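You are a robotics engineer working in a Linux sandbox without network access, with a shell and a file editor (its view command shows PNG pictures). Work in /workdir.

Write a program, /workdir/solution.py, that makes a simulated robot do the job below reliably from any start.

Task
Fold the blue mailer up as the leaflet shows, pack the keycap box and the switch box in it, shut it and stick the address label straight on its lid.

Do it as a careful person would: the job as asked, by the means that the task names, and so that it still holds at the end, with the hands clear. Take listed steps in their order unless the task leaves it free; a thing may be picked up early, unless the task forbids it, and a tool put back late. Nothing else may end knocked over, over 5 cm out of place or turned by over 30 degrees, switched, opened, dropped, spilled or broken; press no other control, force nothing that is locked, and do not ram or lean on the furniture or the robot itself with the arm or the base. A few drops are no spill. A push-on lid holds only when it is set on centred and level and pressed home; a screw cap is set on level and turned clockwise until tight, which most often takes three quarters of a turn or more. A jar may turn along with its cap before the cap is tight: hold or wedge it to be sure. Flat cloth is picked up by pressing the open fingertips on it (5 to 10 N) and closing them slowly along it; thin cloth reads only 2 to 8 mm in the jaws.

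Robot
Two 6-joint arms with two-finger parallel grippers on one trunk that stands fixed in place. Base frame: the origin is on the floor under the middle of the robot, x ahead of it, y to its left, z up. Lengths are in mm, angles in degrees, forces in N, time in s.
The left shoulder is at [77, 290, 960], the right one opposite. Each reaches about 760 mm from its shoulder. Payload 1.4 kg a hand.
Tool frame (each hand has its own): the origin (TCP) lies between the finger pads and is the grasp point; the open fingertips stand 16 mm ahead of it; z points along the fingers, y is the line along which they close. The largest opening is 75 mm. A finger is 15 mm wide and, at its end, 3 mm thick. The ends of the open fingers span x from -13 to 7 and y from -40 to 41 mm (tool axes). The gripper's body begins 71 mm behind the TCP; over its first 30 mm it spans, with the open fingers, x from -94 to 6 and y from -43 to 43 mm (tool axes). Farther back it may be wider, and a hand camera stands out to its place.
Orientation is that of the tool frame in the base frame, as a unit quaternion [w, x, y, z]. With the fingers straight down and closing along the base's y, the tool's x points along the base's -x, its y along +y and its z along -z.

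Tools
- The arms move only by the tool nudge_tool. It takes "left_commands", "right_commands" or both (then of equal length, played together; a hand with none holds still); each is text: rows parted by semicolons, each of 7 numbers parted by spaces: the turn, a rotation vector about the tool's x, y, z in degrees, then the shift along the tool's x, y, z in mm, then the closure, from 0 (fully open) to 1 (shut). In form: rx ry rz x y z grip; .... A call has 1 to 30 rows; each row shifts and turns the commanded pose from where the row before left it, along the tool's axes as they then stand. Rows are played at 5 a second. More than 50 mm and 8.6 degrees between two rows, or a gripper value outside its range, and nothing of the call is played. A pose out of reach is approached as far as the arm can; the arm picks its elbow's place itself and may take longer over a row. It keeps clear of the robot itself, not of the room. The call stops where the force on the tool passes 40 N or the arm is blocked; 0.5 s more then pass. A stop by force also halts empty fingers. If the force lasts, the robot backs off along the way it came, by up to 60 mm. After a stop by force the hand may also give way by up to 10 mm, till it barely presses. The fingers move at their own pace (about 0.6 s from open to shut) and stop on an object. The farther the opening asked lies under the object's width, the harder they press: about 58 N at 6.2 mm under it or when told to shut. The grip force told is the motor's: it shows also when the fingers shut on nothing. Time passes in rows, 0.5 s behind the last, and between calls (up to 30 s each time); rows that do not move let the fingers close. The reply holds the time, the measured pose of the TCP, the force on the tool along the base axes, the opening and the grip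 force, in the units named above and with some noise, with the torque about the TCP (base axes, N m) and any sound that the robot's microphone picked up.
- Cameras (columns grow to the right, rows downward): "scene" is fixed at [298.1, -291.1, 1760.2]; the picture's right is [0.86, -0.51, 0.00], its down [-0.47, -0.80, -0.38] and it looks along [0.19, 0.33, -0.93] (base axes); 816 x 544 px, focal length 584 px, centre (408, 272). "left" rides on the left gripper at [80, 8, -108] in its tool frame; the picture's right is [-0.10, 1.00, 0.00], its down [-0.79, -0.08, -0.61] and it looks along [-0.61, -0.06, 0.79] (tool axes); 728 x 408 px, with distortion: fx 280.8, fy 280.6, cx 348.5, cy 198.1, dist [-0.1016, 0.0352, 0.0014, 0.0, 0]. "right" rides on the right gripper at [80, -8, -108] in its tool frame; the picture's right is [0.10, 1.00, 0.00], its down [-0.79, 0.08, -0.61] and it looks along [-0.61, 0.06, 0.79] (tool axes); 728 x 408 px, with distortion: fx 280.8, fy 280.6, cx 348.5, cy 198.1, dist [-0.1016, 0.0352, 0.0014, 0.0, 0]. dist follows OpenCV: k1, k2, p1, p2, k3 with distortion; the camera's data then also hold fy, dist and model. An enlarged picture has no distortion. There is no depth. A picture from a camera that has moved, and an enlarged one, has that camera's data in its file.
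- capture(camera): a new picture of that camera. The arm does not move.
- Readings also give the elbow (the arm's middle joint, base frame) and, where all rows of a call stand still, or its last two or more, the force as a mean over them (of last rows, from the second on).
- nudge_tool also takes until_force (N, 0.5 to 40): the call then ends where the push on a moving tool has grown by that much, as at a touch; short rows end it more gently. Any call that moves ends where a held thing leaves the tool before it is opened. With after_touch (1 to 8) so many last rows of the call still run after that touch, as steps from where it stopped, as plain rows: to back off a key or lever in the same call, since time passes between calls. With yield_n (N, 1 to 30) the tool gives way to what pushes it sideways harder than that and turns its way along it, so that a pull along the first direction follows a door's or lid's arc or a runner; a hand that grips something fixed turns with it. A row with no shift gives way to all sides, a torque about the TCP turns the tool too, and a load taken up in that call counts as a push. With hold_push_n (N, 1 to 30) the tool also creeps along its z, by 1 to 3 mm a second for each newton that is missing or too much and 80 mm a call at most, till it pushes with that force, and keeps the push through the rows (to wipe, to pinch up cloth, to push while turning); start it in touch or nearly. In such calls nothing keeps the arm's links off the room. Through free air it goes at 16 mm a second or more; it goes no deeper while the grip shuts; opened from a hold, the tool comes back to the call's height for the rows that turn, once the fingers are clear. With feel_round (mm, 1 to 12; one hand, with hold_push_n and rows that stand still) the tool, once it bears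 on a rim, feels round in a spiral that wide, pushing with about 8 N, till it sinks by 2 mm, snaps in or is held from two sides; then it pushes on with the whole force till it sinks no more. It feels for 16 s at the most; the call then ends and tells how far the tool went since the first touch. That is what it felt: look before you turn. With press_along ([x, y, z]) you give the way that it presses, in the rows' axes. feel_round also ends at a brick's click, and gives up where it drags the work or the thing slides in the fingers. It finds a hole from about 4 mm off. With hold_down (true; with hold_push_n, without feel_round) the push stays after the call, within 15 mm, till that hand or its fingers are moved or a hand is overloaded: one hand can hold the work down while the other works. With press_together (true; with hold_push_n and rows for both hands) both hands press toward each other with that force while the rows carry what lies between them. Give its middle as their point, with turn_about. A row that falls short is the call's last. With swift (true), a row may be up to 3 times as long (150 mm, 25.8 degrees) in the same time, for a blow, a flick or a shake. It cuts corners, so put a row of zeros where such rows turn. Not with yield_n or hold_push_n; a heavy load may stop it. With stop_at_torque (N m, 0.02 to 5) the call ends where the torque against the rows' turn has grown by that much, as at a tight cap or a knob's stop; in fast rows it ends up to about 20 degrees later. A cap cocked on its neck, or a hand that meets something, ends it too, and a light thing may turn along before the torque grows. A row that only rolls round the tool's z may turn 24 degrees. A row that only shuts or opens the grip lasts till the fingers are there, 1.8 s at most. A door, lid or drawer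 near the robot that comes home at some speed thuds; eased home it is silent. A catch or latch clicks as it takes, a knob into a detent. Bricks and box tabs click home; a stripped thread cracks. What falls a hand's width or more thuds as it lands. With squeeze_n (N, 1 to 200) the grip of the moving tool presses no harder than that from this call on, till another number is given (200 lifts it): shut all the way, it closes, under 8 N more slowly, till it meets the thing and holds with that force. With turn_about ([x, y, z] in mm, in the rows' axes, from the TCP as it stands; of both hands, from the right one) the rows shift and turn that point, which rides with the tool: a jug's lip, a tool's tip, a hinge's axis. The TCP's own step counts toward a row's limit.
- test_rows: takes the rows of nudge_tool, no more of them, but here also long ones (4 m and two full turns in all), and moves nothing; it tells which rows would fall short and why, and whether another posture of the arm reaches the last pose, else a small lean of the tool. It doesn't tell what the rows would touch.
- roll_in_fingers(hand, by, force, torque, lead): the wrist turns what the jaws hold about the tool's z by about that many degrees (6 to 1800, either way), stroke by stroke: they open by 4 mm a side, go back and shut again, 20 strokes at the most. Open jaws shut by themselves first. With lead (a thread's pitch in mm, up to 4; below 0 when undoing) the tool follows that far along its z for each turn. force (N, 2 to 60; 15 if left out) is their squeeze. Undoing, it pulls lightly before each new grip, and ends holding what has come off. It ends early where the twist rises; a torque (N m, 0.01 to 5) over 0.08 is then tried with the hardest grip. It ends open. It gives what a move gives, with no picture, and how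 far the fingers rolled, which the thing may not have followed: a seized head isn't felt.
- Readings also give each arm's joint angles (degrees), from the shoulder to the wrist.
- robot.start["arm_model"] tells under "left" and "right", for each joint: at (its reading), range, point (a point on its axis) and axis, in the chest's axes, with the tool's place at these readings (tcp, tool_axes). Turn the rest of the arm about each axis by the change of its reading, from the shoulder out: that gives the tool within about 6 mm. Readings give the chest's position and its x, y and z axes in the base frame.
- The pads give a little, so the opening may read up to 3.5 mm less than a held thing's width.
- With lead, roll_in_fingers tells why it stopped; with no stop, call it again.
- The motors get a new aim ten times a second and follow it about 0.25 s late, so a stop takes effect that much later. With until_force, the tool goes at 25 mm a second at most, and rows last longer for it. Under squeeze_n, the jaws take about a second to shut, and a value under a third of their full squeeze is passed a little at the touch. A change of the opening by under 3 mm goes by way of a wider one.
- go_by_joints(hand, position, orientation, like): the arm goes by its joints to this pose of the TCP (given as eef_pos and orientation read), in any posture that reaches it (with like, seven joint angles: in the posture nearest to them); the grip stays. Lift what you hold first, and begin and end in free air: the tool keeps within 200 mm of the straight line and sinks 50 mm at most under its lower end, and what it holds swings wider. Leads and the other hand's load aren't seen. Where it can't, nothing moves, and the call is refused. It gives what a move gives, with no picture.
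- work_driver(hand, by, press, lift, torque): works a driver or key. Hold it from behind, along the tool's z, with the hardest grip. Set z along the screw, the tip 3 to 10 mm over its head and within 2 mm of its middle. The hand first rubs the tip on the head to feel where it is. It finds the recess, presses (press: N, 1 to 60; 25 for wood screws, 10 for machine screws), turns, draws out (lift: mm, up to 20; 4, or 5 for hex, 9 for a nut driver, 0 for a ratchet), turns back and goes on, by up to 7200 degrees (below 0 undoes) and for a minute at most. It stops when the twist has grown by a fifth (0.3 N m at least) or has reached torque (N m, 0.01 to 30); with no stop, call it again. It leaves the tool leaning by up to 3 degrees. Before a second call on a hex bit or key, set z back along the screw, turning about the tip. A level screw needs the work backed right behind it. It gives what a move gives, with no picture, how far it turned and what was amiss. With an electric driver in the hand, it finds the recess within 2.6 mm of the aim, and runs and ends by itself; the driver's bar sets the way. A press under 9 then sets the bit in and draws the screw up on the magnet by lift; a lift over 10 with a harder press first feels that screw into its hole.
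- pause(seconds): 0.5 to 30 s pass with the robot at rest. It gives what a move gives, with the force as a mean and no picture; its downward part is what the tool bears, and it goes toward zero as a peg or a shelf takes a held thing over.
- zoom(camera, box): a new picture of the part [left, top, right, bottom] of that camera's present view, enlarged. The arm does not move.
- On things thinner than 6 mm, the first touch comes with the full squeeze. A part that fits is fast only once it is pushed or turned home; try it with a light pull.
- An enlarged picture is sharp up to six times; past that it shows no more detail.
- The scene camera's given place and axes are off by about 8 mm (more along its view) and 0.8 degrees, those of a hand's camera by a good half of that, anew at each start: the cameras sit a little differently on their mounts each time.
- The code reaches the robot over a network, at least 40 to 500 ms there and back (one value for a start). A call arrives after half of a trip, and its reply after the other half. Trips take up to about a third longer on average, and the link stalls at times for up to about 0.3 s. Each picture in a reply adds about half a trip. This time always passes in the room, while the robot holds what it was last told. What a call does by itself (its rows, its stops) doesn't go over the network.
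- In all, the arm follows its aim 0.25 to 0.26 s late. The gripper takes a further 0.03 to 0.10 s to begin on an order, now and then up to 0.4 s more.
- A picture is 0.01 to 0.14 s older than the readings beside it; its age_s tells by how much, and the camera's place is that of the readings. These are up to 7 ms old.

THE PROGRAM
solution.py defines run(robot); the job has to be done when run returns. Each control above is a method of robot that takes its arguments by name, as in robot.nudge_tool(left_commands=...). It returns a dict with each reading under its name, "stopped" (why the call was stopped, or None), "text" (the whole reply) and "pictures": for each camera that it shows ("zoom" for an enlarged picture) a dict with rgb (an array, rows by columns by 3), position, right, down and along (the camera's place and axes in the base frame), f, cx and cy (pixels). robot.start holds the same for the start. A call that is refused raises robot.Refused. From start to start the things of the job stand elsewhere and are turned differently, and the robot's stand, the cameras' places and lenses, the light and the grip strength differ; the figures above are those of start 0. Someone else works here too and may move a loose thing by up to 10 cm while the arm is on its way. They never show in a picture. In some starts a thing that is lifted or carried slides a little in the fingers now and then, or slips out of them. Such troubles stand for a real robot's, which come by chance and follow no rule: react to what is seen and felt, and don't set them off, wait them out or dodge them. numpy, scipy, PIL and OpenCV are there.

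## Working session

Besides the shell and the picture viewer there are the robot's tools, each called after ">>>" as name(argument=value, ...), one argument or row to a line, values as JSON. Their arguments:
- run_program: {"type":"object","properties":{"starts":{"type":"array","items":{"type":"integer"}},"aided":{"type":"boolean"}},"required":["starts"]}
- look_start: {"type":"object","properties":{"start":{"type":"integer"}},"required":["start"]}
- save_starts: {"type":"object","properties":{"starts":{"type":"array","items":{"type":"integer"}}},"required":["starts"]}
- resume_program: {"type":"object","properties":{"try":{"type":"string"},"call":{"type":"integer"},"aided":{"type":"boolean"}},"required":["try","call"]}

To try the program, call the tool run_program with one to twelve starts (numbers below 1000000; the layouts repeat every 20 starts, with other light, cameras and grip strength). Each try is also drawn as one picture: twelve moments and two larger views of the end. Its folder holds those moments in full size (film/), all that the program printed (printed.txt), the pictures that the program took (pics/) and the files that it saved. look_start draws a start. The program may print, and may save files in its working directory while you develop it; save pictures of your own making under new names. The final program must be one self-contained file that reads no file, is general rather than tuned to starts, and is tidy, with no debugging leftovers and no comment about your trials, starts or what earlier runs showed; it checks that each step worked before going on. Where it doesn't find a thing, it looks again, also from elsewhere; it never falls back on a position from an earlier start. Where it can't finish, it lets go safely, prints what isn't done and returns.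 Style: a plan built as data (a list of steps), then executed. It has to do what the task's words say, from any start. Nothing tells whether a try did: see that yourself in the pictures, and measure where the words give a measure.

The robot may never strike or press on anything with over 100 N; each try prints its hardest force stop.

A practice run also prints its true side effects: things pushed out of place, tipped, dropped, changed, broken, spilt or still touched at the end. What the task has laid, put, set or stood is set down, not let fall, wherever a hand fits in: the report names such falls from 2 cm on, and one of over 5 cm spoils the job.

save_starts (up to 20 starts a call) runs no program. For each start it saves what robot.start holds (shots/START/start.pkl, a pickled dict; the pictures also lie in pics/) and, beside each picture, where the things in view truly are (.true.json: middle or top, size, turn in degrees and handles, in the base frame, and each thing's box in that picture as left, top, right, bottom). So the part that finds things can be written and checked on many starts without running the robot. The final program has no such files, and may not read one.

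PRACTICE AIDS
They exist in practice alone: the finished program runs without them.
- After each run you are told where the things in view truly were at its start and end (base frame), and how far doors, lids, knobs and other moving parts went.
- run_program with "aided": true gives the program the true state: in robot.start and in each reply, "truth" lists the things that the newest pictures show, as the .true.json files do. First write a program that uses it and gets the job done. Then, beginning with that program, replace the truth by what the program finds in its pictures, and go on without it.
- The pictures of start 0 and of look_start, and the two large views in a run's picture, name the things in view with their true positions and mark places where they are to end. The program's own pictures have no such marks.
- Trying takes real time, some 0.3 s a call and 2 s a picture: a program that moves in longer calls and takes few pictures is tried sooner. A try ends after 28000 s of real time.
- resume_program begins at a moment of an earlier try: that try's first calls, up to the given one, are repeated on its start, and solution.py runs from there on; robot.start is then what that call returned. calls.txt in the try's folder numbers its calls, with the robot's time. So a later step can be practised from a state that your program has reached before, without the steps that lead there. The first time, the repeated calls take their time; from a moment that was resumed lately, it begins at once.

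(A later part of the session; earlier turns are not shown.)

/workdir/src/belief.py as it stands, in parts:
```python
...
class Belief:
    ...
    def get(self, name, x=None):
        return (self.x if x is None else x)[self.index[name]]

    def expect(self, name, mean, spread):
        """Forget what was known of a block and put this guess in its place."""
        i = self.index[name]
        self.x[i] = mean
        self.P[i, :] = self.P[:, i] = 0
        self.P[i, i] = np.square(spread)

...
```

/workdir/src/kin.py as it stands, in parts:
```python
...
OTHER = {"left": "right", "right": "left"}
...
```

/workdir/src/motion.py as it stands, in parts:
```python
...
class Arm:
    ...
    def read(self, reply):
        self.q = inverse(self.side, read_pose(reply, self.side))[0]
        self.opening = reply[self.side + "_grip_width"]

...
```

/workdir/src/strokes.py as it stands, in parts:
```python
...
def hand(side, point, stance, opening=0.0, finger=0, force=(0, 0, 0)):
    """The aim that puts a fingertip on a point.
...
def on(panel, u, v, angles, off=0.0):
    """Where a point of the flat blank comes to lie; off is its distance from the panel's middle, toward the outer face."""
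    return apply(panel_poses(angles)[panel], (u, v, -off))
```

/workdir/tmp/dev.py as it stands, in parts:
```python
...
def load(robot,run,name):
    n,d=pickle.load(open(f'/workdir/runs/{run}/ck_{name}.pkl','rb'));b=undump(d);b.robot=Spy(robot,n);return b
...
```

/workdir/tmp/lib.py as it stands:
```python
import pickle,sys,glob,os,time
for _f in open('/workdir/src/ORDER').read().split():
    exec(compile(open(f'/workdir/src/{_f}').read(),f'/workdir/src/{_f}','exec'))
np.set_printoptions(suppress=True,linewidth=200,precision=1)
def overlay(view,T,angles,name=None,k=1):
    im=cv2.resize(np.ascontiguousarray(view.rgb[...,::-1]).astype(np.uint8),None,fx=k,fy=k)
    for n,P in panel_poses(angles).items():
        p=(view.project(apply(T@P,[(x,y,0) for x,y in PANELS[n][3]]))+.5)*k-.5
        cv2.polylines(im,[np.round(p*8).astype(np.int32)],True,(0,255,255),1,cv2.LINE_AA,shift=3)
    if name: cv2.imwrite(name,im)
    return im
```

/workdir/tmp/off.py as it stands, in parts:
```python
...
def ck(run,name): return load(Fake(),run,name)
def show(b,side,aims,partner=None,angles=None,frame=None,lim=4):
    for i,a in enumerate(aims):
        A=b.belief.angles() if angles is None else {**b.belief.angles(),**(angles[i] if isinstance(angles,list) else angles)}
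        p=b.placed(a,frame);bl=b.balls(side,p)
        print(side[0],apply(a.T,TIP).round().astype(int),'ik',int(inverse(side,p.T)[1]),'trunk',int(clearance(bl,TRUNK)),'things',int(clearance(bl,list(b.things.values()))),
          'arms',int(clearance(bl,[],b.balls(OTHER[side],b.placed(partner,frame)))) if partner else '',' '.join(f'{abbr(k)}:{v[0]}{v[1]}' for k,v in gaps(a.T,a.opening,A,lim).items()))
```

```bash
cd /workdir && cat src/room.py src/motion.py src/strokes.py src/job.py
```

```text
# ---------------------------------------------------------------- keeping clear

class Block:
    """A box-shaped thing: the pose of its middle and its size."""

    def __init__(self, T, size):
        self.T, self.size = T, np.asarray(size, float)

    def distance(self, points):
        beyond = np.abs(apply(inv(self.T), points)) - self.size / 2
        return np.linalg.norm(np.maximum(beyond, 0), axis=-1) + np.minimum(beyond.max(-1), 0)


TABLE = Block(pose(p=(500, 0, TABLE_Z - 100)), (2000, 2000, 200))
TRUNK = [Block(pose(p=(0, 0, 840)), (322, 800, 120)), Block(pose(p=(-40, 0, 1300)), (90, 90, 900))]


def panel_blocks(T, angles):
    blocks = []
    for name, P in panel_poses(angles).items():
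        low, high = np.min(PANELS[name][3], 0), np.max(PANELS[name][3], 0)
        blocks.append(Block(T @ P @ pose(p=(*(low + high) / 2, 0)), (*(high - low), CARD)))
    return blocks


def make_hand():
    """Balls that fill the hand: x, y, z, radius, and the way they move as the jaws open."""
    finger = [(2, -6, 2, 2), (10, -14, 2, 3), (19, -22, 2.5, 4), (28, -30, 3.3, 4), (37, -38, 5, 4), (47, -47, 7.5, 4), (64, -88, 11.5, 5)]
    balls = [(x, s * r, 16 - back, r, s) for back, end, r, count in finger for x in np.linspace(end + r, 6 - r, count) for s in (-1, 1)]
    balls += [(x, y, z, 14, 0) for x in (-82, -57, -31, -6) for y in (-31, 0, 31) for z in (-72, -90)]
    balls += [(x, 0, -104, 10, 0) for x in (20, 40, 60)] + [(81, 0, -109, 21, 0)] + [(-44, 0, z, 31, 0) for z in (-115, -140, -166)]
    return np.array(balls, float)


HAND = make_hand()
RADII = np.r_[HAND[:, 3], 54, 37, 34, [35] * 7]


def arm_balls(side, q, opening):
    """The middles of the balls that fill a hand, its wrist and its forearm."""
    T, at, along = forward(side, q)
    fore, out = unit(at[3] - at[2]), along[4] * SIGN[side]
    hand_balls = apply(T, HAND[:, :3] + np.outer(HAND[:, 4], (0, opening / 2, 0)))
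    wrist = [at[3], at[4] + 61 * out, at[3] + 0.18 * (at[4] - at[3]) + 36 * out]
    return np.r_[hand_balls, wrist, at[3] + np.outer(np.arange(40, 221, 30), 0.14 * np.cross(fore, along[2]) - fore)]


def clearance(balls, blocks, other=None):
    """The least gap from an arm's balls to the blocks and to the other arm's balls."""
    gaps = [(block.distance(balls) - RADII).min(-1) for block in blocks]
    if other is not None:
        gaps.append(((cdist(balls.reshape(-1, 3), other) - RADII).min(-1).reshape(balls.shape[:-1]) - RADII).min(-1) - 10)
    return np.min(gaps, 0)


def route(side, start, end, openings, blocks, other):
    """Joint angles to pass on a clear way from start to end; None if no such way is found."""
    gap = lambda q: min(clearance(arm_balls(side, q, opening), blocks, other) for opening in openings)
    least = min(gap(start), gap(end), 18) - 3

    def clear(a, b):
        shares = np.linspace(0, 1, int(np.abs(b - a).max() / 2.5) + 2)
        ways = ([arm_balls(side, a + s * (b - a), opening) for s in part for opening in openings] for part in (shares[::4], shares))
        return all(clearance(np.array(way), blocks, other).min() > least for way in ways)

    if clear(start, end):
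        return [end]
    random = np.random.default_rng(0)
    trees = [[start]], [[end]]
    for attempt in range(400):
        grown, far = trees[attempt % 2], trees[1 - attempt % 2]
        branch, spread = grown[random.integers(len(grown))], min(25 + attempt, 90)
        T = blend(forward(side, branch[-1])[0], forward(side, far[0][0])[0], max(0, random.uniform(-0.5, 0.6)))
        shift = spread * (random.normal(size=3) * 0.8 + (-0.2, 0.5 * SIGN[side], 0.9))
        q, margin = inverse(side, pose(p=shift) @ T @ pose(rot(random.normal(size=3) * spread / 8)))
        if margin < 5 or gap(q) < least + 8 or not clear(branch[-1], q):
            continue
        grown.append(branch + [q])
        for meeting in sorted(far, key=lambda way: np.abs(way[-1] - q).max() + 15 * len(way))[:3]:
            if clear(q, meeting[-1]):
                return (grown[-1] + meeting[::-1])[::1 - 2 * (attempt % 2)][1:]
    return None


# ---------------------------------------------------------------- moving the arms

STIFFNESS = np.radians([80, 80, 80, 10, 10, 10])    # N m per degree of lag
JAWS = 75.0
TIP = np.array([0.5, 0, 16.0])


class Trouble(Exception):
    """A step didn't come out as it should."""


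class Aim:
    """A true tool pose, the opening of the jaws and the force that the fingertips are to put on the world."""

    def __init__(self, T, opening=0.0, force=(0, 0, 0)):
        self.T, self.opening, self.force = T, opening, np.asarray(force, float)

    def toward(self, other, s):
        return Aim(blend(self.T, other.T, s), (1 - s) * self.opening + s * other.opening,
                   (1 - s) * self.force + s * other.force)

    def but(self, shift=(0, 0, 0), opening=None, force=(0, 0, 0)):
        return Aim(pose(p=shift) @ self.T, self.opening if opening is None else opening, force)


class Arm:
    """One arm's last reading, last aim and the pose that its motors were last told."""

    def __init__(self, side, reply):
        self.side = side
        self.read(reply)
        self.aim = Aim(read_pose(reply, side), self.opening)
        self.halt(reply)

    def halt(self, reply):
        """After a stop, the motors are told to stay where the arm is."""
        self.told, self.aim = read_pose(reply, self.side), self.aim.but()
        self.wanted, self.sense, self.trim = self.q, np.zeros(6), np.zeros(6)

    def read(self, reply):
        self.q = inverse(self.side, read_pose(reply, self.side))[0]
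        self.opening = reply[self.side + "_grip_width"]

    def row(self, aim, q):
        """The next row, led ahead of the joint readings q by what friction and the aim's force will take."""
        T, at, along = forward(self.side, q)
        self.sense = np.clip(self.sense + (q - self.wanted) / 0.12, -1, 1)
        friction = np.array([0.25, 0.2, 0.5, 0.5, 0.53, 0.47]) + (0, 0.06, 0, 0, 0, 0) * np.abs(gravity_torque(self.side, q))
        torque = np.cross(along, apply(T, TIP) - at) @ aim.force / 1000
        lead = q + self.sense * friction + self.trim + torque / STIFFNESS
        told = forward(self.side, np.clip(lead, JOINT_RANGE[:, 0] + (3, 3, 22, 3, 3, 3), JOINT_RANGE[:, 1] - 3))[0]
        step = inv(self.told) @ told
        self.told, self.aim, self.wanted = told, aim, q
        return [*rotvec(step[:3, :3]), *step[:3, 3], np.clip(1 - aim.opening / JAWS, 0, 1)]


class Body:
    """Both arms, moved along true poses."""

    def __init__(self, robot):
        self.robot, self.belief = robot, Belief()
        self.arms = {side: Arm(side, robot.start) for side in SIGN}
        self.lenses = {name: View(picture) for name, picture in robot.start["pictures"].items()}
        self.mounts = {side: inv(self.arms[side].told) @ self.lenses[side].told for side in SIGN}
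        self.heard = ""

    def tool(self, side):
        return self.belief.tool(side, self.arms[side].q)

    def take(self, reply):
        for arm in self.arms.values():
            arm.read(reply)
        self.heard += " ".join(line for line in reply["text"].splitlines() if "sound" in line or "click" in line)
        self.reply = reply

    def reset(self, side, T):
        """Go to a pose as it is read, which also makes the motors' aim known."""
        arm = self.arms[side]
        x, y, z, w = Rotation.from_matrix(T[:3, :3]).as_quat()
        self.take(self.robot.go_by_joints(hand=side, position=T[:3, 3].tolist(), orientation=[w, x, y, z]))
        arm.told, arm.wanted, arm.sense = T, inverse(side, T)[0], np.zeros(6)
        arm.aim = Aim(self.belief.tool(side, arm.wanted), arm.aim.opening)

    def steps(self, side, aims, speed, by_joints):
        """The aims and joint readings, one for each row, along a way."""
        arm, out = self.arms[side], []
        last = Aim(self.belief.tool(side, arm.wanted), arm.aim.opening, arm.aim.force)
        last_q = arm.wanted
        for aim in aims:
            q = self.belief.joints(side, aim.T)
            D = inv(last.T) @ aim.T
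            effort = max(np.linalg.norm(D[:3, 3]), 4 * np.linalg.norm(rotvec(D[:3, :3])), 4 * np.abs(q - last_q).max())
            count = int(max(effort / (0.2 * speed), np.linalg.norm(aim.force - last.force) / 5,
                            abs(aim.opening - last.opening) / min(25, 0.4 * speed))) + 1
            for s in np.arange(1, count + 1) / count:
                between = last.toward(aim, s)
                out.append((between, last_q + s * (q - last_q) if by_joints else self.belief.joints(side, between.T)))
            last, last_q = aim, q
        return out

    def play(self, steps, **options):
        count = max(map(len, steps.values()))
        for first in range(0, count, 30):
            rows = {side: np.array([self.arms[side].row(*way[min(i, len(way) - 1)]) for i in range(first, min(count, first + 30))])
                    for side, way in steps.items()}
            every = np.concatenate(list(rows.values()))
            swift = np.linalg.norm(every[:, :3], axis=1).max() > 8.5 or np.linalg.norm(every[:, 3:6], axis=1).max() > 49
            commands = {side + "_commands": "; ".join(" ".join(f"{v:.4f}" for v in row) for row in table)
                        for side, table in rows.items()}
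            reply = self.robot.nudge_tool(swift=bool(swift), **commands, **options)
            self.take(reply)
            if reply["stopped"] or "short by" in reply["text"]:
                for side in steps:
                    self.arms[side].halt(reply)
                raise Trouble(f"the arm was stopped ({reply['stopped'] or 'out of reach'})")

    def move(self, ways, speed=150.0, by_joints=False, **options):
        """Take each named hand through its list of aims, both at once."""
        self.play({side: self.steps(side, aims, speed, by_joints) for side, aims in ways.items()}, **options)

    def balls(self, side, aim=None):
        aim = aim or self.arms[side].aim
        return arm_balls(side, inverse(side, aim.T)[0], aim.opening)

    def travel(self, side, aim, blocks, speed=300.0):
        """Take a hand to an aim through free air, round the blocks and the other arm."""
        now = self.arms[side].aim
        way = route(side, inverse(side, now.T)[0], inverse(side, aim.T)[0], {now.opening, aim.opening},
                    [TABLE] + TRUNK + blocks, self.balls(OTHER[side]))
        if way is None or clearance(self.balls(side, aim), [], self.balls(OTHER[side])) < 0:
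            raise Trouble(f"there is no clear way for the {side} hand")
        stops = [Aim(forward(side, q)[0], aim.opening) for q in way[:-1] for _ in range(2)]
        self.move({side: stops + [aim]}, speed, by_joints=True)

    def settle(self, side, within=1.0):
        """Take out what friction has left between a free hand and its aim."""
        arm = self.arms[side]
        q = self.belief.joints(side, arm.aim.T)
        for _ in range(3):
            if np.linalg.norm(apply(self.tool(side), TIP) - apply(arm.aim.T, TIP)) < within:
                break
            short = np.sign(q - arm.q) == np.sign(arm.sense)
            arm.trim = np.clip(np.where(short, arm.trim + (q - arm.q), 0), -1, 1)
            arm.wanted = arm.q
            self.play({side: [(arm.aim, q)]})
        arm.trim = np.zeros(6)

    def picture(self, name, points=None):
        """A new picture; with points, enlarged to just hold them."""
        if points is None:
            return View(self.robot.capture(camera=name)["pictures"][name])
        lens = self.lenses[name]
        camera = self.belief.camera(name, lens)() if name == "scene" else self.tool(name) @ self.mounts[name]
        pixels = lens.project(apply(inv(camera), points))
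        half = lens.size / 2 * np.clip((np.ptp(pixels, axis=0) / lens.size).max(), 1 / 6, 1)
        middle = np.clip((pixels.min(0) + pixels.max(0)) / 2, half, lens.size - half)
        box = [int(round(v)) for v in (*(middle - half), *(middle + half))]
        return View(self.robot.zoom(camera=name, box=box)["pictures"]["zoom"])

    def camera(self, name, view):
        return self.belief.camera(name, view, None if name == "scene" else self.arms[name].q)()

    def look(self, name, parts=tuple(PANELS), margin=25):
        """Update the belief from a picture of the mailer; gives the fit's score."""
        if name != "scene":
            return self.belief.see_mailer(name, self.picture(name), self.arms[name].q, parts)
        poses = panel_poses(self.belief.angles())
        points = np.concatenate([apply(self.belief.mailer() @ poses[part], EDGES[part][0][::8]) for part in PANELS])
        points = np.concatenate([points + shift for shift in np.r_[np.eye(3), -np.eye(3)] * margin])
        return self.belief.see_mailer(name, self.picture(name, points), None, parts)

    def see_fingertips(self, side):
        """Learn how the hand's camera sits from where it sees the open fingertips, with the blank behind them."""
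        arm, mount = self.arms[side], self.mounts[side]
        frame = [(x, y, z) for x, z in ((20, 25), (-5, -15)) for y in (-58, 58)]
        view = self.picture(side, apply(self.tool(side), frame))
        tips = np.array([(5.6, s * (arm.opening / 2 + 1.0), 15.7) for s in (-1, 1)])
        guesses, behind = (view.project(apply(inv(mount), tips - (0, 0, back))) for back in (0, 20))
        found = [find_fingertip(view, guess, unit(guess - root)) for guess, root in zip(guesses, behind)]
        if any(tip is None for tip in found):
            return False
        self.belief.observe(lambda x: (view.project(apply(inv(mount @ twist(self.belief.get(side + " mount", x))), tips))
                                       - found).ravel(), 0.15 * view.focal[0] / 150)
        return True


def facing(z, x):
    """The tool's axes with the fingers along z and the camera as near toward x as can be."""
    z = unit(z)
    x = unit(np.asarray(x, float) - z * (z @ x))
    return np.c_[x, np.cross(z, x), z]


def tip_at(point, R, tip=TIP):
    return pose(R, np.asarray(point, float) - R @ tip)


def parked(side):
    return pose(facing((0, 0, -1), (-1, -0.6 * SIGN[side], 0)), (250, 430 * SIGN[side], 1010))


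# ---------------------------------------------------------------- strokes, in the mailer's frame
# They are written for the mailer's right half; hand() mirrors them for the left one.

def sin(degrees):
    return np.sin(np.radians(degrees))


def cos(degrees):
    return np.cos(np.radians(degrees))


def hand(side, point, stance, opening=0.0, finger=0, force=(0, 0, 0)):
    """The aim that puts a fingertip on a point.

    stance: where the camera points (0 to the front, 90 outward), the tilt toward finger +1, the lean toward the camera.
    """
    azimuth, tilt, lean = stance
    mirror = np.array([-SIGN[side], 1, 1])
    camera, across, up = np.array([[sin(azimuth), -cos(azimuth), 0], [cos(azimuth), sin(azimuth), 0], [0, 0, 1]])
    tilted, closing = up * cos(tilt) + across * sin(tilt), across * cos(tilt) - up * sin(tilt)
    R = facing(-(tilted * cos(lean) + camera * sin(lean)) * mirror, (camera * cos(lean) - tilted * sin(lean)) * mirror)
    return Aim(tip_at((point - closing * finger * opening / 2) * mirror, R), opening, force * mirror)


def on(panel, u, v, angles, off=0.0):
    """Where a point of the flat blank comes to lie; off is its distance from the panel's middle, toward the outer face."""
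    return apply(panel_poses(angles)[panel], (u, v, -off))


# ---------------------------------------------------------------- working at the mailer

class Bench(Body):
    """The robot at its table: moves that are given in the mailer's frame and keep clear of what stands there."""

    def __init__(self, robot):
        super().__init__(robot)
        self.things = {}

    def placed(self, aim, frame=None):
        frame = self.belief.frame() if frame is None else frame
        return Aim(frame @ aim.T, aim.opening, frame[:3, :3] @ aim.force)

    def blocks(self):
        return list(self.things.values()) + panel_blocks(self.belief.mailer(), self.belief.angles())

    def margin(self, side, aims, partner=None, frame=None):
        """How much room (mm or degrees) a stroke has to the arm's limits, the things and the other hand's aim."""
        other = partner and self.balls(OTHER[side], self.placed(partner, frame))
        aims = [self.placed(aim, frame) for aim in aims]
        gaps = clearance(np.array([self.balls(side, aim) for aim in aims]), TRUNK + list(self.things.values()), other)
        return min(gaps.min(), min(inverse(side, aim.T)[1] for aim in aims) - 4)

    def reach(self, side, aim):
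        self.travel(side, self.placed(aim), self.blocks())

    def stroke(self, side, aims, speed=80.0):
        self.move({side: [self.placed(aim) for aim in aims]}, speed)

    def hold(self, side, aim, force=14.0, above=25.0):
        """Press on the card; aim puts the fingertips on its upper face."""
        self.reach(side, aim.but((0, 0, above)))
        self.stroke(side, [aim.but((0, 0, 8)), aim.but((0, 0, 1.5)), aim.but((0, 0, 1.5), force=(0, 0, -force))])

    def release(self, side, above=25.0):
        aim = self.arms[side].aim
        self.move({side: [aim.but(), aim.but((0, 0, above))]})

    def park(self, side):
        self.travel(side, Aim(parked(side), self.arms[side].aim.opening), self.blocks())

    def wait(self, seconds):
        self.take(self.robot.pause(seconds=seconds))
```

```bash
cd /workdir && cat tmp/dev.py tmp/p1.py tmp/e21.py tmp/off.py tmp/geo2.py
```

```text
# ---- development helpers
import pickle,time,os,sys
np.set_printoptions(suppress=True,linewidth=200,precision=1)
_out=open('log.txt','w')
def say(*a): print(*a,file=_out,flush=True)
SHORT={'front wall':'front','back wall':'back','lid':'lid','tuck flap':'tuck'}
for _s in SIGN:
    for _a,_b in [('front ear','front ear'),('back ear','back ear'),('lid wing','wing'),('outer wall','outer'),('wall top','top'),('inner wall','inner')]: SHORT[f'{_s} {_a}']=f'{_s} {_b}'
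def abbr(n): return ''.join(w[0] for w in n.split()).upper() if ' ' in n else n
class Spy:
    def __init__(self,robot,n=0):
        self.r=robot;self.n=n;self.start=robot.start;self.Refused=robot.Refused;self.truth={};self.t=0;self.fresh={}
        for t in robot.start.get('truth',[]): self.truth[t['name']]=t
    def __getattr__(self,k):
        f=getattr(self.r,k)
        def g(**kw):
            self.n+=1
            r=f(**kw);self.t=r.get('t',self.t)
            if r.get('pictures'):
                self.fresh={t['name']:t for t in r.get('truth',[])};self.truth.update(self.fresh)
            odd=[l for l in r['text'].splitlines() if k in('nudge_tool','go_by_joints','pause') and not l.startswith(('t:','left_','right_','chest','left joints allow','right joints allow','stops so far'))]
            if odd: say('   !',self.n,k,odd)
            return r
        return g
    def angles(self): return {SHORT[n[12:]]:t['now'] for n,t in self.fresh.items() if n[12:] in SHORT}
def peek(b,label='',w=230):
    M=b.belief.frame()
    b.picture('scene',apply(M,[(-w,-w*.55,0),(w,-w*.55,0),(-w,w*.75,0),(w,w*.75,0)]))
    m=b.robot.fresh.get('blue mailer',{})
    say('peek',b.robot.n,'t',b.robot.t,label,m.get('centre'),m.get('yaw'),m.get('tilt'),' '.join(f'{abbr(k)}={v:.0f}' for k,v in sorted(b.robot.angles().items()) if abs(v)>.6))
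def where(b,side,label=''):
    M=inv(b.belief.frame());a=b.arms[side]
    say('  ',side,label,'aim',apply(M@a.aim.T,TIP),'is',apply(M@b.tool(side),TIP),'lag',inverse(side,a.told)[0]-a.q,'F',M[:3,:3]@b.reply[side+'_wrist_force'],'w',a.opening)
def save(b,name):
    r=b.robot;b.robot=None;pickle.dump((r.n,b.__dict__ if False else dump(b)),open(f'ck_{name}.pkl','wb'));b.robot=r;say('CHECKPOINT',name,'call',r.n,'t',r.t)
def dump(o):
    if type(o).__name__ in CLS(): return ('@',type(o).__name__,{k:dump(v) for k,v in o.__dict__.items()})
    if isinstance(o,dict): return {k:dump(v) for k,v in o.items()}
    if isinstance(o,list): return [dump(v) for v in o]
    return o
def CLS(): return {k:v for k,v in globals().items() if isinstance(v,type) and k in('Body','Bench','Block','Job','Arm','Aim','Belief','View')}
def undump(o):
    if isinstance(o,tuple) and len(o)==3 and isinstance(o[0],str) and o[0]=='@':
        c=CLS()[o[1]];x=c.__new__(c);x.__dict__.update({k:undump(v) for k,v in o[2].items()});return x
    if isinstance(o,dict): return {k:undump(v) for k,v in o.items()}
    if isinstance(o,list): return [undump(v) for v in o]
    return o
def load(robot,run,name):
    n,d=pickle.load(open(f'/workdir/runs/{run}/ck_{name}.pkl','rb'));b=undump(d);b.robot=Spy(robot,n);return b
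sd=lambda a:np.sin(np.radians(a));cd=lambda a:np.cos(np.radians(a))
def go(b,speed=150,by_joints=False,**ways):
    M=b.belief.frame()
    b.move({s:[Aim(M@a.T,a.opening,M[:3,:3]@a.force) for a in w] for s,w in ways.items()},speed,by_joints)
def press(side,x,y,st,F=15,w=0): return [hand(side,(x,y,z),st,w,0,(0,0,f)) for z,f in((10,0),(3,0),(3,-F))]
L,R='left','right'
def low(b,side):
    T=inv(b.belief.frame())@b.tool(side);w=b.arms[side].opening
    P=apply(T,[(x,s*w/2,16) for x in(-5,6) for s in(-1,1)]);return P[P[:,2].argmin()]
def calibrate(robot):
    b=Bench(Spy(robot));B=b.belief
    for s in SIGN: b.reset(s,parked(s))
    v=b.picture('scene');m,sc=find_blank(v,v.told)
    B.expect('mailer',m,(8,8,3));b.look('scene')
    M=B.mailer()
    for s in SIGN:
        foot=CHAIN[s][0][0]
        for k,(h,lean,side,roll) in enumerate([(50,25,0,0),(110,10,0,-70),(100,15,0,70),(70,45,0,0),(80,15,30,20),(80,15,-30,-20)]):
            p=apply(M,(0,10,h));out=unit((p-foot)*(1,1,0));ac=np.cross((0,0,1),out)
            z=unit(np.tan(np.radians(lean))*out+np.tan(np.radians(side))*ac-(0,0,1))
            Rr=facing(z,-out)@rot((0,0,roll))
            if k==0:
                ray=Rr@unit((-75,0,124));p=apply(M,(0,20,0))-ray*h/-ray[2]
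            b.move({s:[Aim(tip_at(p,Rr),75)]},350,True)
            if k==0: b.see_fingertips(s)
            b.look(s)
        b.move({s:[Aim(parked(s),0)]},350,True)
    save(b,'cal');return b
def lift(b,side,h=25,speed=150):
    a=b.arms[side].aim;b.move({side:[a.but(),a.but((0,0,h))]},speed)
def wait(b,s): b.take(b.robot.pause(seconds=s))

def true_things(b):
    for n in('keycap box','switch box','label feeder','address label'):
        t=b.robot.truth.get(n)
        if t: b.things[n]=Block(pose(rot((0,0,t['yaw'])),t['centre']),t['size'])
def sync(b,label='',w=200):
    peek(b,label,w)
    for k,v in b.robot.angles().items(): b.belief.expect(k,v,1)
def upgrade(b):
    o=b.belief;n=Belief();ix=np.concatenate([n.index[k] for k in o.index]);n.x[ix]=o.x;n.P[np.ix_(ix,ix)]=o.P;b.belief=n;b.__class__=Bench;b.things={}
    import json
    for t in json.load(open('/workdir/shots/10/pics/000_scene.true.json'))['things']: b.robot.truth.setdefault(t['name'],t)
    true_things(b);return b
def hpeek(b,side,label='',w=60):
    b.picture(side,apply(b.tool(side),[(x,y,z) for x,z in((25,30),(-15,-15)) for y in(-w,w)]))
    m=b.robot.fresh.get('blue mailer',{})
    say('hpeek',b.robot.n,'t',b.robot.t,label,'w',b.arms[side].opening,m.get('centre'),m.get('yaw'),m.get('tilt'),' '.join(f'{abbr(k)}={v:.0f}' for k,v in sorted(b.robot.angles().items()) if abs(v)>.6))
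def rows(b,side,aims,**k): b.play({side:[(a,b.belief.joints(side,a.T)) for a in map(b.placed,aims)]},**k)
def cmp(b,label=''):
    m=b.robot.fresh.get('blue mailer',{});A=b.robot.angles();B=b.belief
    say('cmp',b.robot.n,'t',b.robot.t,label,B.get('mailer'),m.get('centre'),m.get('yaw'),m.get('tilt'),' '.join(f'{abbr(k)}={v:.0f}/{A.get(k,np.nan):.0f}' for k,v in B.angles().items() if abs(v)>1.5 or abs(A.get(k,0))>1.5))

def nips(b,side,crease,x,az,tmax,hold=7):
    B=b.belief;hy=PANELS[crease][1][1];d,r={'front':(1,56.6),'tuck':(-1,50)}[crease];f=d*round(sin(az))
    def N(a,t,w,g,F=13,z=0):
        aim=hand(side,(x,hy+d*a,1.5+z),(az,f*d*d*t*(1),0),w,f,(0,0,-F));aim.opening=g;return aim
    for k in range(6):
        al=B.get(crease)[0];c=r*cos(al);a=min(75-c-5.5-3*(al>8),15);t0=-3 if al<4 else -1
        if k==0: b.reach(side,N(a,t0,75,75,0,30));b.look(side);cmp(b,'pre')
        b.stroke(side,[N(a,t0,75,75,0,20),N(a,t0,75,75,0,6),N(a,t0,75,75,0,1),N(a,t0,75,75)],100)
        rows(b,side,[N(a-3,t0,c+a-3,0)]*3,squeeze_n=8);w0=b.arms[side].opening
        if al<30 and w0<c-8: say('missed',w0);w=w0;guess=al
        else:
            rows(b,side,[N((a-3)*max(0,1-1.5*s)+1,tmax*s,(c+(a-3)*max(0,1-1.5*s))*(1-s*.5*(al>33)),0,min(13,17-11*s)) for s in np.arange(1,7)/6]);w=b.arms[side].opening
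            rows(b,side,[N(1,tmax,w,0,5)]*3);w2=b.arms[side].opening;hpeek(b,side,(k,w0,w,w2));w=w2
            if w<8 and al>25:
                wait(b,hold);hpeek(b,side);b.stroke(side,[N(1,0,w,0,3)],150);b.stroke(side,[N(14,0,40,40,0,6),N(14,0,40,40,0,65)],150)
                B.expect(crease,.6*(90+tmax),8);B.loosen('mailer',(6,6,3));b.look(side);cmp(b,'done');return
            guess=.5*(tmax+np.degrees(np.arccos(min(1,w/r)))) if w>8 else al+5
            b.stroke(side,[N(8,tmax-10,75,75,0,8)],200)
        b.stroke(side,[N(a,0,75,75,0,30)],200)
        B.expect(crease,guess,8);B.loosen('mailer',(6,6,3));b.look(side);cmp(b,k)
def drag(b,side,to):
    B=b.belief;b.hold(side,hand(side,(10,5,1.5),(90,0,0),70),12,62)
    a=b.arms[side].aim;D=pose(rot((0,0,to[2])),(*to[:2],741.45))@inv(B.frame());T=D@a.T;F=unit((T-a.T)[:3,3])*6.5-(0,0,12)
    b.move({side:[Aim(a.T,a.opening,F),Aim(T,a.opening,F),Aim(T,a.opening,(0,0,-10))]},80);b.release(side,40)
    B.expect('mailer',to,(10,10,4));b.look('scene');cmp(b,'dragged')

def run(robot):
    b=load(robot,'043_start10','f');B=b.belief
    drag(b,L,(378,90,-90))
    G=lambda y,z,t,w=0,F=(0,0,0):hand(L,(20,y,z),(90,-t,5),w,0,F)
    b.reach(L,G(216,78,18,55));b.hold(R,hand(R,(124,-30,2.5),(0,32,15)),12,45);where(b,R);b.stroke(L,[G(220,14,18,55)],100)
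    rows(b,L,[G(215,12,18,30),G(208,9,18,0),G(203,8,18,0),G(203,8,18,0)],squeeze_n=50);hpeek(b,L,'pinched');save(b,'p')
    A=lambda th,t,P=0:G(50.5+154.2*cos(th)-8*sin(t),154.2*sin(th)+8*cos(t),t,0,(0,P*cos(th)-sin(th),P*sin(th)+cos(th)))
    b.stroke(L,[A(th,18) for th in(10,25,45)],100);peek(b,45)
    b.stroke(L,[A(th,18,.5) for th in(60,75,92)],100);peek(b,92)
    b.stroke(L,[A(th,th-88,1) for th in(105,120)],100);peek(b,120)
    b.stroke(L,[A(th,th-90,1) for th in(130,143)],100);peek(b,140);where(b,L);wait(b,4);peek(b)
    b.stroke(L,[A(th,t).but() for th,t in((120,42),(100,32),(85,25))],150);a=A(85,25).but(opening=30);b.stroke(L,[a,a.but((0,-25,55))],150)
    b.release(R,60);b.park(R);b.park(L);sync(b);B.loosen('mailer',(8,8,3));b.look('scene');cmp(b);save(b,'b')
exec(open('/workdir/tmp/geo2.py').read())
_cwd=os.getcwd();os.chdir('/tmp');exec(open('/workdir/tmp/dev.py').read());os.chdir(_cwd)
class Fake: start={};Refused=Exception
def ck(run,name): return load(Fake(),run,name)
def show(b,side,aims,partner=None,angles=None,frame=None,lim=4):
    for i,a in enumerate(aims):
        A=b.belief.angles() if angles is None else {**b.belief.angles(),**(angles[i] if isinstance(angles,list) else angles)}
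        p=b.placed(a,frame);bl=b.balls(side,p)
        print(side[0],apply(a.T,TIP).round().astype(int),'ik',int(inverse(side,p.T)[1]),'trunk',int(clearance(bl,TRUNK)),'things',int(clearance(bl,list(b.things.values()))),
          'arms',int(clearance(bl,[],b.balls(OTHER[side],b.placed(partner,frame)))) if partner else '',' '.join(f'{abbr(k)}:{v[0]}{v[1]}' for k,v in gaps(a.T,a.opening,A,lim).items()))
exec(open('/workdir/tmp/lib.py').read())
from scipy.spatial import ConvexHull,cKDTree
sd=lambda a:np.sin(np.radians(a));cd=lambda a:np.cos(np.radians(a))
FING=[(0,-5,2),(10,-14,3.6),(28,-30,6.5),(46,-46,14.5),(60,-62,21),(68,-92,23.5),(76,-92,23.5)]
def boxp(x,y,d): return np.array([(a,b,16-c) for a in x for b in y for c in d],float)
import functools
@functools.lru_cache(None)
def pieces(w):
    out=[]
    for s in(-1,1):
        for a,b in zip(FING,FING[1:]):
            out.append((f'f{s}d{b[0]}',np.array([(x,s*(w/2+y),16-d) for d,x0,t in(a,b) for x in(x0,6) for y in(0,t)])))
    out+=[('body',boxp((-94,6),(-43,43),(76,117))),('cyl',boxp((-73,-15),(-29,29),(117,212))),('stalk',boxp((0,80),(-10,10),(112,128))),('cam',boxp((68,94),(-20,20),(112,138)))]
    return [(n,p,np.unique(ConvexHull(p).equations.round(5),axis=0)) for n,p in out]
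def sdf(T,w,P):
    L=apply(inv(T),P);best=(1e9,'',None)
    for n,p,e in pieces(round(w)):
        d=(L@e[:,:3].T+e[:,3]).max(1);i=d.argmin()
        if d[i]<best[0]: best=(d[i],n,P[i])
    return best
def grid(outline,st=2.):
    o=np.array(outline,np.float32);lo,hi=o.min(0),o.max(0)
    g=[(x,y,0) for x in np.arange(lo[0],hi[0],st) for y in np.arange(lo[1],hi[1],st) if cv2.pointPolygonTest(o,(float(x),float(y)),False)>=0]
    return np.r_[g,edge_samples([outline],1.)[0][::2]*(1,1,0)]
GRID={n:grid(p[3]) for n,p in PANELS.items()}
def gaps(T,w,angles,lim=8):
    out={}
    for n,P in panel_poses(angles).items():
        d,pc,p=sdf(T,w,apply(P,GRID[n]))
        if d-1.45<lim: out[n]=(round(d-1.45,1),pc,p.round().astype(int).tolist())
    z,n=min((apply(T,p)[:,2].min()+1.45,n) for n,p,e in pieces(round(w)))
    if z<lim: out['table']=(round(z,1),n)
    return out
def Mp(x,y,yaw): return pose(rot((0,0,yaw)),(x,y,741.45))
POSES=[Mp(330,20,-90),Mp(330,100,-90),Mp(380,20,-90),Mp(380,100,-90)]
@functools.lru_cache(None)
def cloud(w):
    P=np.concatenate([a+(b-a)*np.linspace(0,1,5)[:,None] for n,p,e in pieces(w) for a in p for b in p])
    return np.unique(P.round(),axis=0)
def armcloud(side,T,w):
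    q=inverse(side,T)[0];_,at,ax=forward(side,q)
    ball=np.array([unit(v) for v in np.random.default_rng(0).normal(size=(40,3))])
    return np.concatenate([apply(T,cloud(round(w)))]+[at[3]+(at[2]-at[3])*t+ball*42 for t in np.linspace(0,1,8)]+[at[3]+(at[4]-at[3])*t+ball*42 for t in (.5,1)])
def check(side,a,angles={},other=None,poses=POSES,lim=5):
    ms=[inverse(side,M@a.T) for M in poses];bd=[];aa=[]
    for M in poses:
        P=armcloud(side,M@a.T,a.opening);bd.append(np.maximum(P[:,0]-175,P[:,2]-900).min())
        if other is not None: aa.append(armgap(side,M@a.T,a.opening,M@other.T,other.opening))
    print(side[0],apply(a.T,TIP).round().astype(int),'ik',np.int32([m[1] for m in ms]),'q456',np.int32(ms[0][0][3:]),'body',int(min(bd)),'arms',np.int32(np.min(aa,0)) if aa else '',' '.join(f'{k}:{v[0]}{v[1]}' for k,v in gaps(a.T,a.opening,angles,lim).items()))

def links(side,T):
    q=inverse(side,T)[0];_,at,ax=forward(side,q);ln=lambda a,b:a+(b-a)*np.linspace(0,1,20)[:,None]
    return np.r_[ln(at[2],at[3]),ln(at[3],at[4])],ln(at[4],apply(T,(-44,0,-85)))
def armgap(side,T,w,T2,w2):
    o='left' if side=='right' else 'right';a,b=links(side,T);c,d=links(o,T2);D=lambda p,q:cKDTree(p).query(q)[0].min()
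    return D(apply(T,cloud(round(w))),apply(T2,cloud(round(w2)))),min(D(a,c),D(a,d),D(b,c))-155
L,R='left','right'
def mg(side,a,M,o=None):
    q,m=inverse(side,M@a.T);ob=None if o is None else arm_balls(OTHER[side],inverse(OTHER[side],M@o.T)[0],o.opening)
    return int(m),int(clearance(arm_balls(side,q,a.opening),TRUNK,ob))
```

```bash
cd /workdir && cat tmp/lib.py; ls runs | tail -5; ls runs/047_start10 runs/047_start10/pics; nproc; free -g; python3 -c "
import json
for t in json.load(open('shots/10/pics/000_scene.true.json'))['things']: print({k:v for k,v in t.items() if k!='box'})" | cut -c1-260
```

```text
import pickle,sys,glob,os,time
for _f in open('/workdir/src/ORDER').read().split():
    exec(compile(open(f'/workdir/src/{_f}').read(),f'/workdir/src/{_f}','exec'))
np.set_printoptions(suppress=True,linewidth=200,precision=1)
def overlay(view,T,angles,name=None,k=1):
    im=cv2.resize(np.ascontiguousarray(view.rgb[...,::-1]).astype(np.uint8),None,fx=k,fy=k)
    for n,P in panel_poses(angles).items():
        p=(view.project(apply(T@P,[(x,y,0) for x,y in PANELS[n][3]]))+.5)*k-.5
        cv2.polylines(im,[np.round(p*8).astype(np.int32)],True,(0,255,255),1,cv2.LINE_AA,shift=3)
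    if name: cv2.imwrite(name,im)
    return im
043_start10
044_start10
045_start10
046_start10
047_start10
runs/047_start10:
calls.txt
ck_b.pkl
ck_p.pkl
film
film.png
log.txt
pics
printed.txt
solution.py

runs/047_start10/pics:
232_left.json
232_left.png
237_zoom.json
237_zoom.png
244_zoom.json
244_zoom.png
246_zoom.json
246_zoom.png
248_zoom.json
248_zoom.png
250_zoom.json
250_zoom.png
252_zoom.json
252_zoom.png
255_zoom.json
255_zoom.png
261_zoom.json
261_zoom.png
262_zoom.json
262_zoom.png
2
               total        used        free      shared  buff/cache   available
Mem:               3           0           3           0           0           3
Swap:              0           0           0
{'name': 'blue mailer', 'centre': [302.0, 50.0, 741.0], 'size': [160.0, 101.0, 3.0], 'yaw': -88.0, 'tilt': 0, 'foot_top_z': [740.0, 743.0]}
{'name': 'keycap box', 'centre': [575.0, 260.0, 748.0], 'size': [46.0, 86.0, 17.0], 'yaw': -105.0, 'tilt': 0, 'foot_top_z': [740.0, 757.0]}
{'name': 'blue mailer inside', 'top': [306.0, 50.0, 743.0], 'size': [116.0, 74.0], 'yaw': -88.0}
{'name': 'switch box', 'centre': [386.0, -183.0, 748.0], 'size': [42.0, 76.0, 17.0], 'yaw': -41.0, 'tilt': 0, 'foot_top_z': [740.0, 757.0]}
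{'name': 'address label', 'centre': [466.0, -133.0, 815.0], 'size': [56.0, 80.0, 0.0], 'yaw': -86.0, 'tilt': 0, 'foot_top_z': [815.0, 816.0]}
{'name': 'blue mailer left back ear', 'centre': [377.0, 151.0, 741.0], 'handles': [[372.0, 168.0, 741.0]], 'moves': 'turns', 'axis': [1.0, 0.03, 0.0], 'pivot': [380.0, 130.0, 741.0], 'now': 0.0, 'shut_open': [90.0, 0.0]}
{'name': 'blue mailer left wall top', 'centre': [298.0, 191.0, 741.0], 'moves': 'turns', 'axis': [1.0, 0.03, 0.0], 'pivot': [298.0, 188.0, 741.0], 'now': -0.0, 'shut_open': [90.0, 0.0]}
{'name': 'blue mailer left outer wall', 'centre': [299.0, 159.0, 741.0], 'moves': 'turns', 'axis': [1.0, 0.03, 0.0], 'pivot': [300.0, 131.0, 741.0], 'now': -0.0, 'shut_open': [90.0, 0.0]}
{'name': 'blue mailer left inner wall', 'centre': [297.0, 222.0, 741.0], 'handles': [[297.0, 242.0, 741.0]], 'moves': 'turns', 'axis': [1.0, 0.03, 0.0], 'pivot': [298.0, 194.0, 741.0], 'now': -0.0, 'shut_open': [90.0, 0.0]}
{'name': 'blue mailer right inner wall', 'centre': [307.0, -121.0, 741.0], 'handles': [[308.0, -142.0, 741.0]], 'moves': 'turns', 'axis': [-1.0, -0.03, 0.0], 'pivot': [306.0, -94.0, 741.0], 'now': -0.0, 'shut_open': [90.0, 0.0]}
{'name': 'blue mailer right wall top', 'centre': [306.0, -90.0, 741.0], 'moves': 'turns', 'axis': [-1.0, -0.03, 0.0], 'pivot': [306.0, -87.0, 741.0], 'now': -0.0, 'shut_open': [90.0, 0.0]}
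{'name': 'label feeder', 'centre': [509.0, -130.0, 777.0], 'size': [120.0, 118.0, 75.0], 'yaw': -86.0, 'tilt': 0, 'foot_top_z': [740.0, 815.0]}
{'name': 'blue mailer left lid wing', 'centre': [456.0, 145.0, 741.0], 'handles': [[466.0, 164.0, 741.0]], 'moves': 'turns', 'axis': [1.0, 0.03, 0.0], 'pivot': [455.0, 124.0, 741.0], 'now': 0.0, 'shut_open': [90.0, 0.0]}
{'name': 'blue mailer right outer wall', 'centre': [305.0, -59.0, 741.0], 'moves': 'turns', 'axis': [-1.0, -0.03, 0.0], 'pivot': [305.0, -30.0, 741.0], 'now': -0.0, 'shut_open': [90.0, 0.0]}
{'name': 'blue mailer right back ear', 'centre': [383.0, -46.0, 741.0], 'handles': [[379.0, -63.0, 741.0]], 'moves': 'turns', 'axis': [-1.0, -0.03, 0.0], 'pivot': [384.0, -24.0, 741.0], 'now': 0.0, 'shut_open': [90.0, 0.0]}
{'name': 'blue mailer left front ear', 'centre': [222.0, 147.0, 741.0], 'handles': [[225.0, 164.0, 741.0]], 'moves': 'turns', 'axis': [1.0, 0.03, 0.0], 'pivot': [220.0, 125.0, 741.0], 'now': -0.0, 'shut_open': [90.0, 0.0]}
```

View /workdir/start0/pics/000_scene.png

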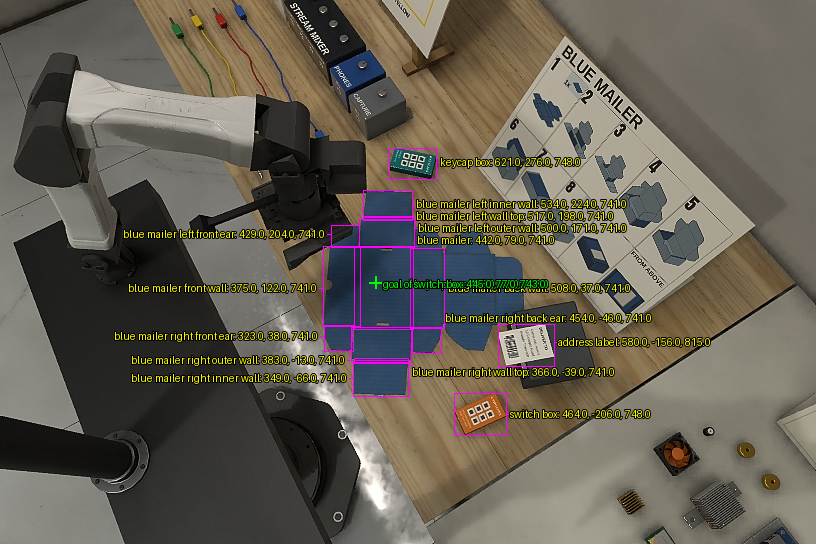

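View /workdir/runs/047_start10/film.png

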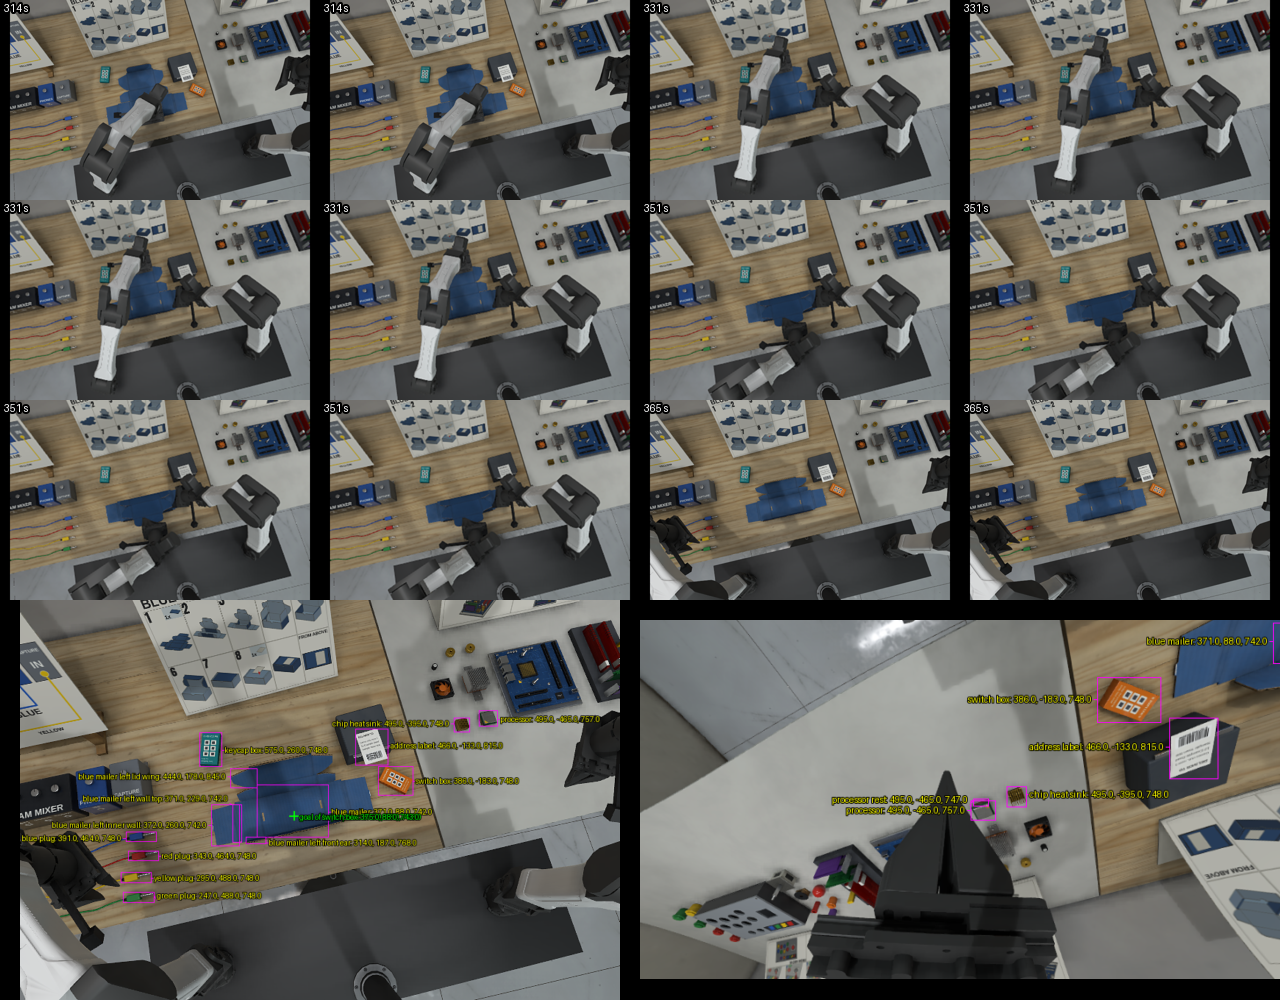

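View /workdir/runs/047_start10/pics/262_zoom.png

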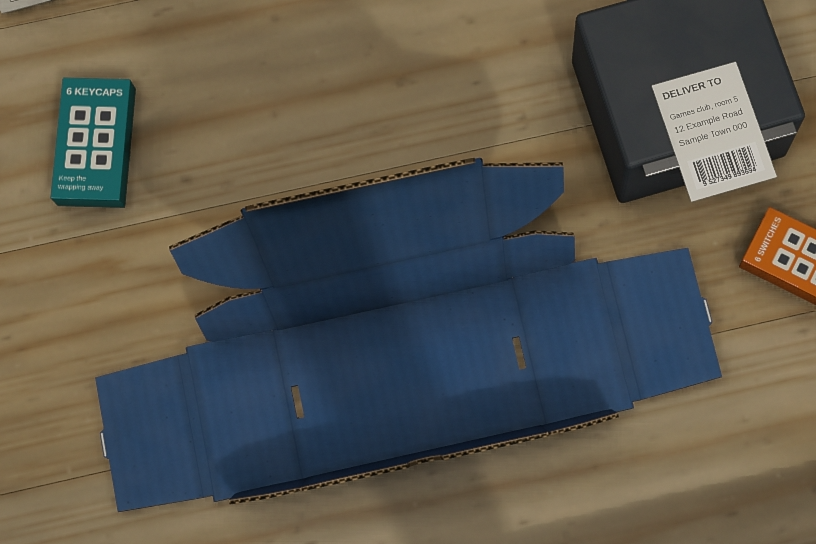

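```bash
cd /workdir && cat > tmp/p2.py <<'EOF'

def ear_way(which,wall,top=135):
    s={'back':1,'front':-1}[which];out=[];angs=[]
    for a in (-22,0,25,50,75,100,120,top):
        A={which:wall,'right '+which+' ear':a};k=max(a,0)/135
        st=(0,42+8*k,15+10*k) if s>0 else (0,35+8*k,20-10*k)
        out.append((on('right '+which+' ear',110,s*70.5,A,4),st));angs.append(max(a,0))
    return out,angs
EOF
cat > tmp/t.py <<'EOF'
exec(open('/workdir/tmp/off.py').read());exec(open('/workdir/tmp/p2.py').read())
b=ck('047_start10','b');B=b.belief
for k,v in dict(back=78,front=75,tuck=25,lid=0).items(): B.expect(k,v,1)
for side in (L,R):
  H=hand(OTHER[side],(25,0,1.5),(90,-5,36));show(b,OTHER[side],[H])
  for wh in('back','front'):
    w,an=ear_way(wh,B.get(wh)[0]);print(wh)
    show(b,side,[hand(side,p,st) for p,st in w],H,[{f'{side} {wh} ear':a,**({f'{side} back ear':80} if wh=='front' else {})} for a in an])
EOF
python3 tmp/t.py
```

```text
r [25  0  2] ik 66 trunk 135 things 45 arms  floor:-2.2f-1d10 table:-0.4f1d10
back
l [-106   70   16] ik 46 trunk 153 things 48 arms 114 LBE:-2.2f-1d46
l [-110   59   19] ik 46 trunk 142 things 56 arms 115 LBE:-4.1f-1d28
l [-109   45   22] ik 45 trunk 124 things 69 arms 111 LBE:-3.6f-1d28
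l [-101   32   24] ik 44 trunk 109 things 80 arms 103 LBE:-1.9f-1d10
l [-89  24  26] ik 43 trunk 98 things 88 arms 91 LBE:-1.1f-1d10
l [-75  22  26] ik 39 trunk 93 things 92 arms 80 LBE:0.2f-1d10
l [-64  25  26] ik 37 trunk 93 things 93 arms 70 LBE:0.7f-1d10 LW:-1.0body
l [-56  29  25] ik 37 trunk 96 things 90 arms 64 LBE:-0.2f-1d10 LW:-5.4body
front
l [-106  -71   15] ik 20 trunk 3 things 172 arms 108 LFE:-3.9f1d28
l [-110  -60   18] ik 23 trunk 15 things 163 arms 109 LFE:-4.1f-1d28
l [-109  -46   22] ik 29 trunk 32 things 148 arms 107 LFE:-3.7f-1d28
l [-101  -34   25] ik 34 trunk 47 things 135 arms 99 LFE:-1.8f-1d10
l [-89 -26  27] ik 37 trunk 58 things 125 arms 88 LFE:0.5f-1d10
l [-75 -23  28] ik 40 trunk 64 things 120 arms 75 LFE:-0.4f-1d10 LW:2.0f-1d68
l [-64 -26  27] ik 40 trunk 64 things 118 arms 66 LFE:-1.6f-1d10 LW:1.4f-1d68
l [-56 -30  26] ik 40 trunk 62 things 119 arms 60 LFE:-1.5f-1d10 LW:1.5f-1d68
l [-25   0   2] ik 46 trunk 142 things 140 arms  floor:-2.1f-1d10 table:-0.4f-1d10
back
r [106  70  16] ik 58 trunk 152 things -18 arms 114 RBE:-2.2f1d46
r [110  59  19] ik 58 trunk 140 things -16 arms 115 RBE:-4.1f1d28
r [109  45  22] ik 56 trunk 123 things -13 arms 111 RBE:-3.6f1d28
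r [101  32  24] ik 51 trunk 108 things -11 arms 103 RBE:-2.0f1d10
r [89 24 26] ik 48 trunk 97 things -6 arms 91 RBE:-0.9f1d10
r [75 22 26] ik 47 trunk 92 things -4 arms 80 RBE:0.3f1d10
r [64 25 26] ik 47 trunk 92 things -5 arms 70 RBE:0.7f1d10 RW:-0.7body
r [56 29 25] ik 48 trunk 95 things -8 arms 64 RBE:-0.1f1d10 RW:-5.4body
front
r [106 -71  15] ik 31 trunk 2 things 61 arms 108 RFE:-3.9f-1d28
r [110 -60  18] ik 33 trunk 14 things 50 arms 109 RFE:-4.1f1d28
r [109 -46  22] ik 37 trunk 31 things 34 arms 107 RFE:-3.7f1d28
r [101 -34  25] ik 41 trunk 46 things 20 arms 99 RFE:-1.8f1d10
r [ 89 -26  27] ik 45 trunk 57 things 15 arms 88 RFE:0.5f1d10
r [ 75 -23  28] ik 49 trunk 63 things 21 arms 75 RFE:-0.7f1d10 RW:2.0f1d68
r [ 64 -26  27] ik 50 trunk 63 things 21 arms 66 RFE:-1.6f1d10 RW:1.5f1d68
r [ 56 -30  26] ik 51 trunk 61 things 25 arms 60 RFE:-1.7f1d10 RW:1.7f1d68
```

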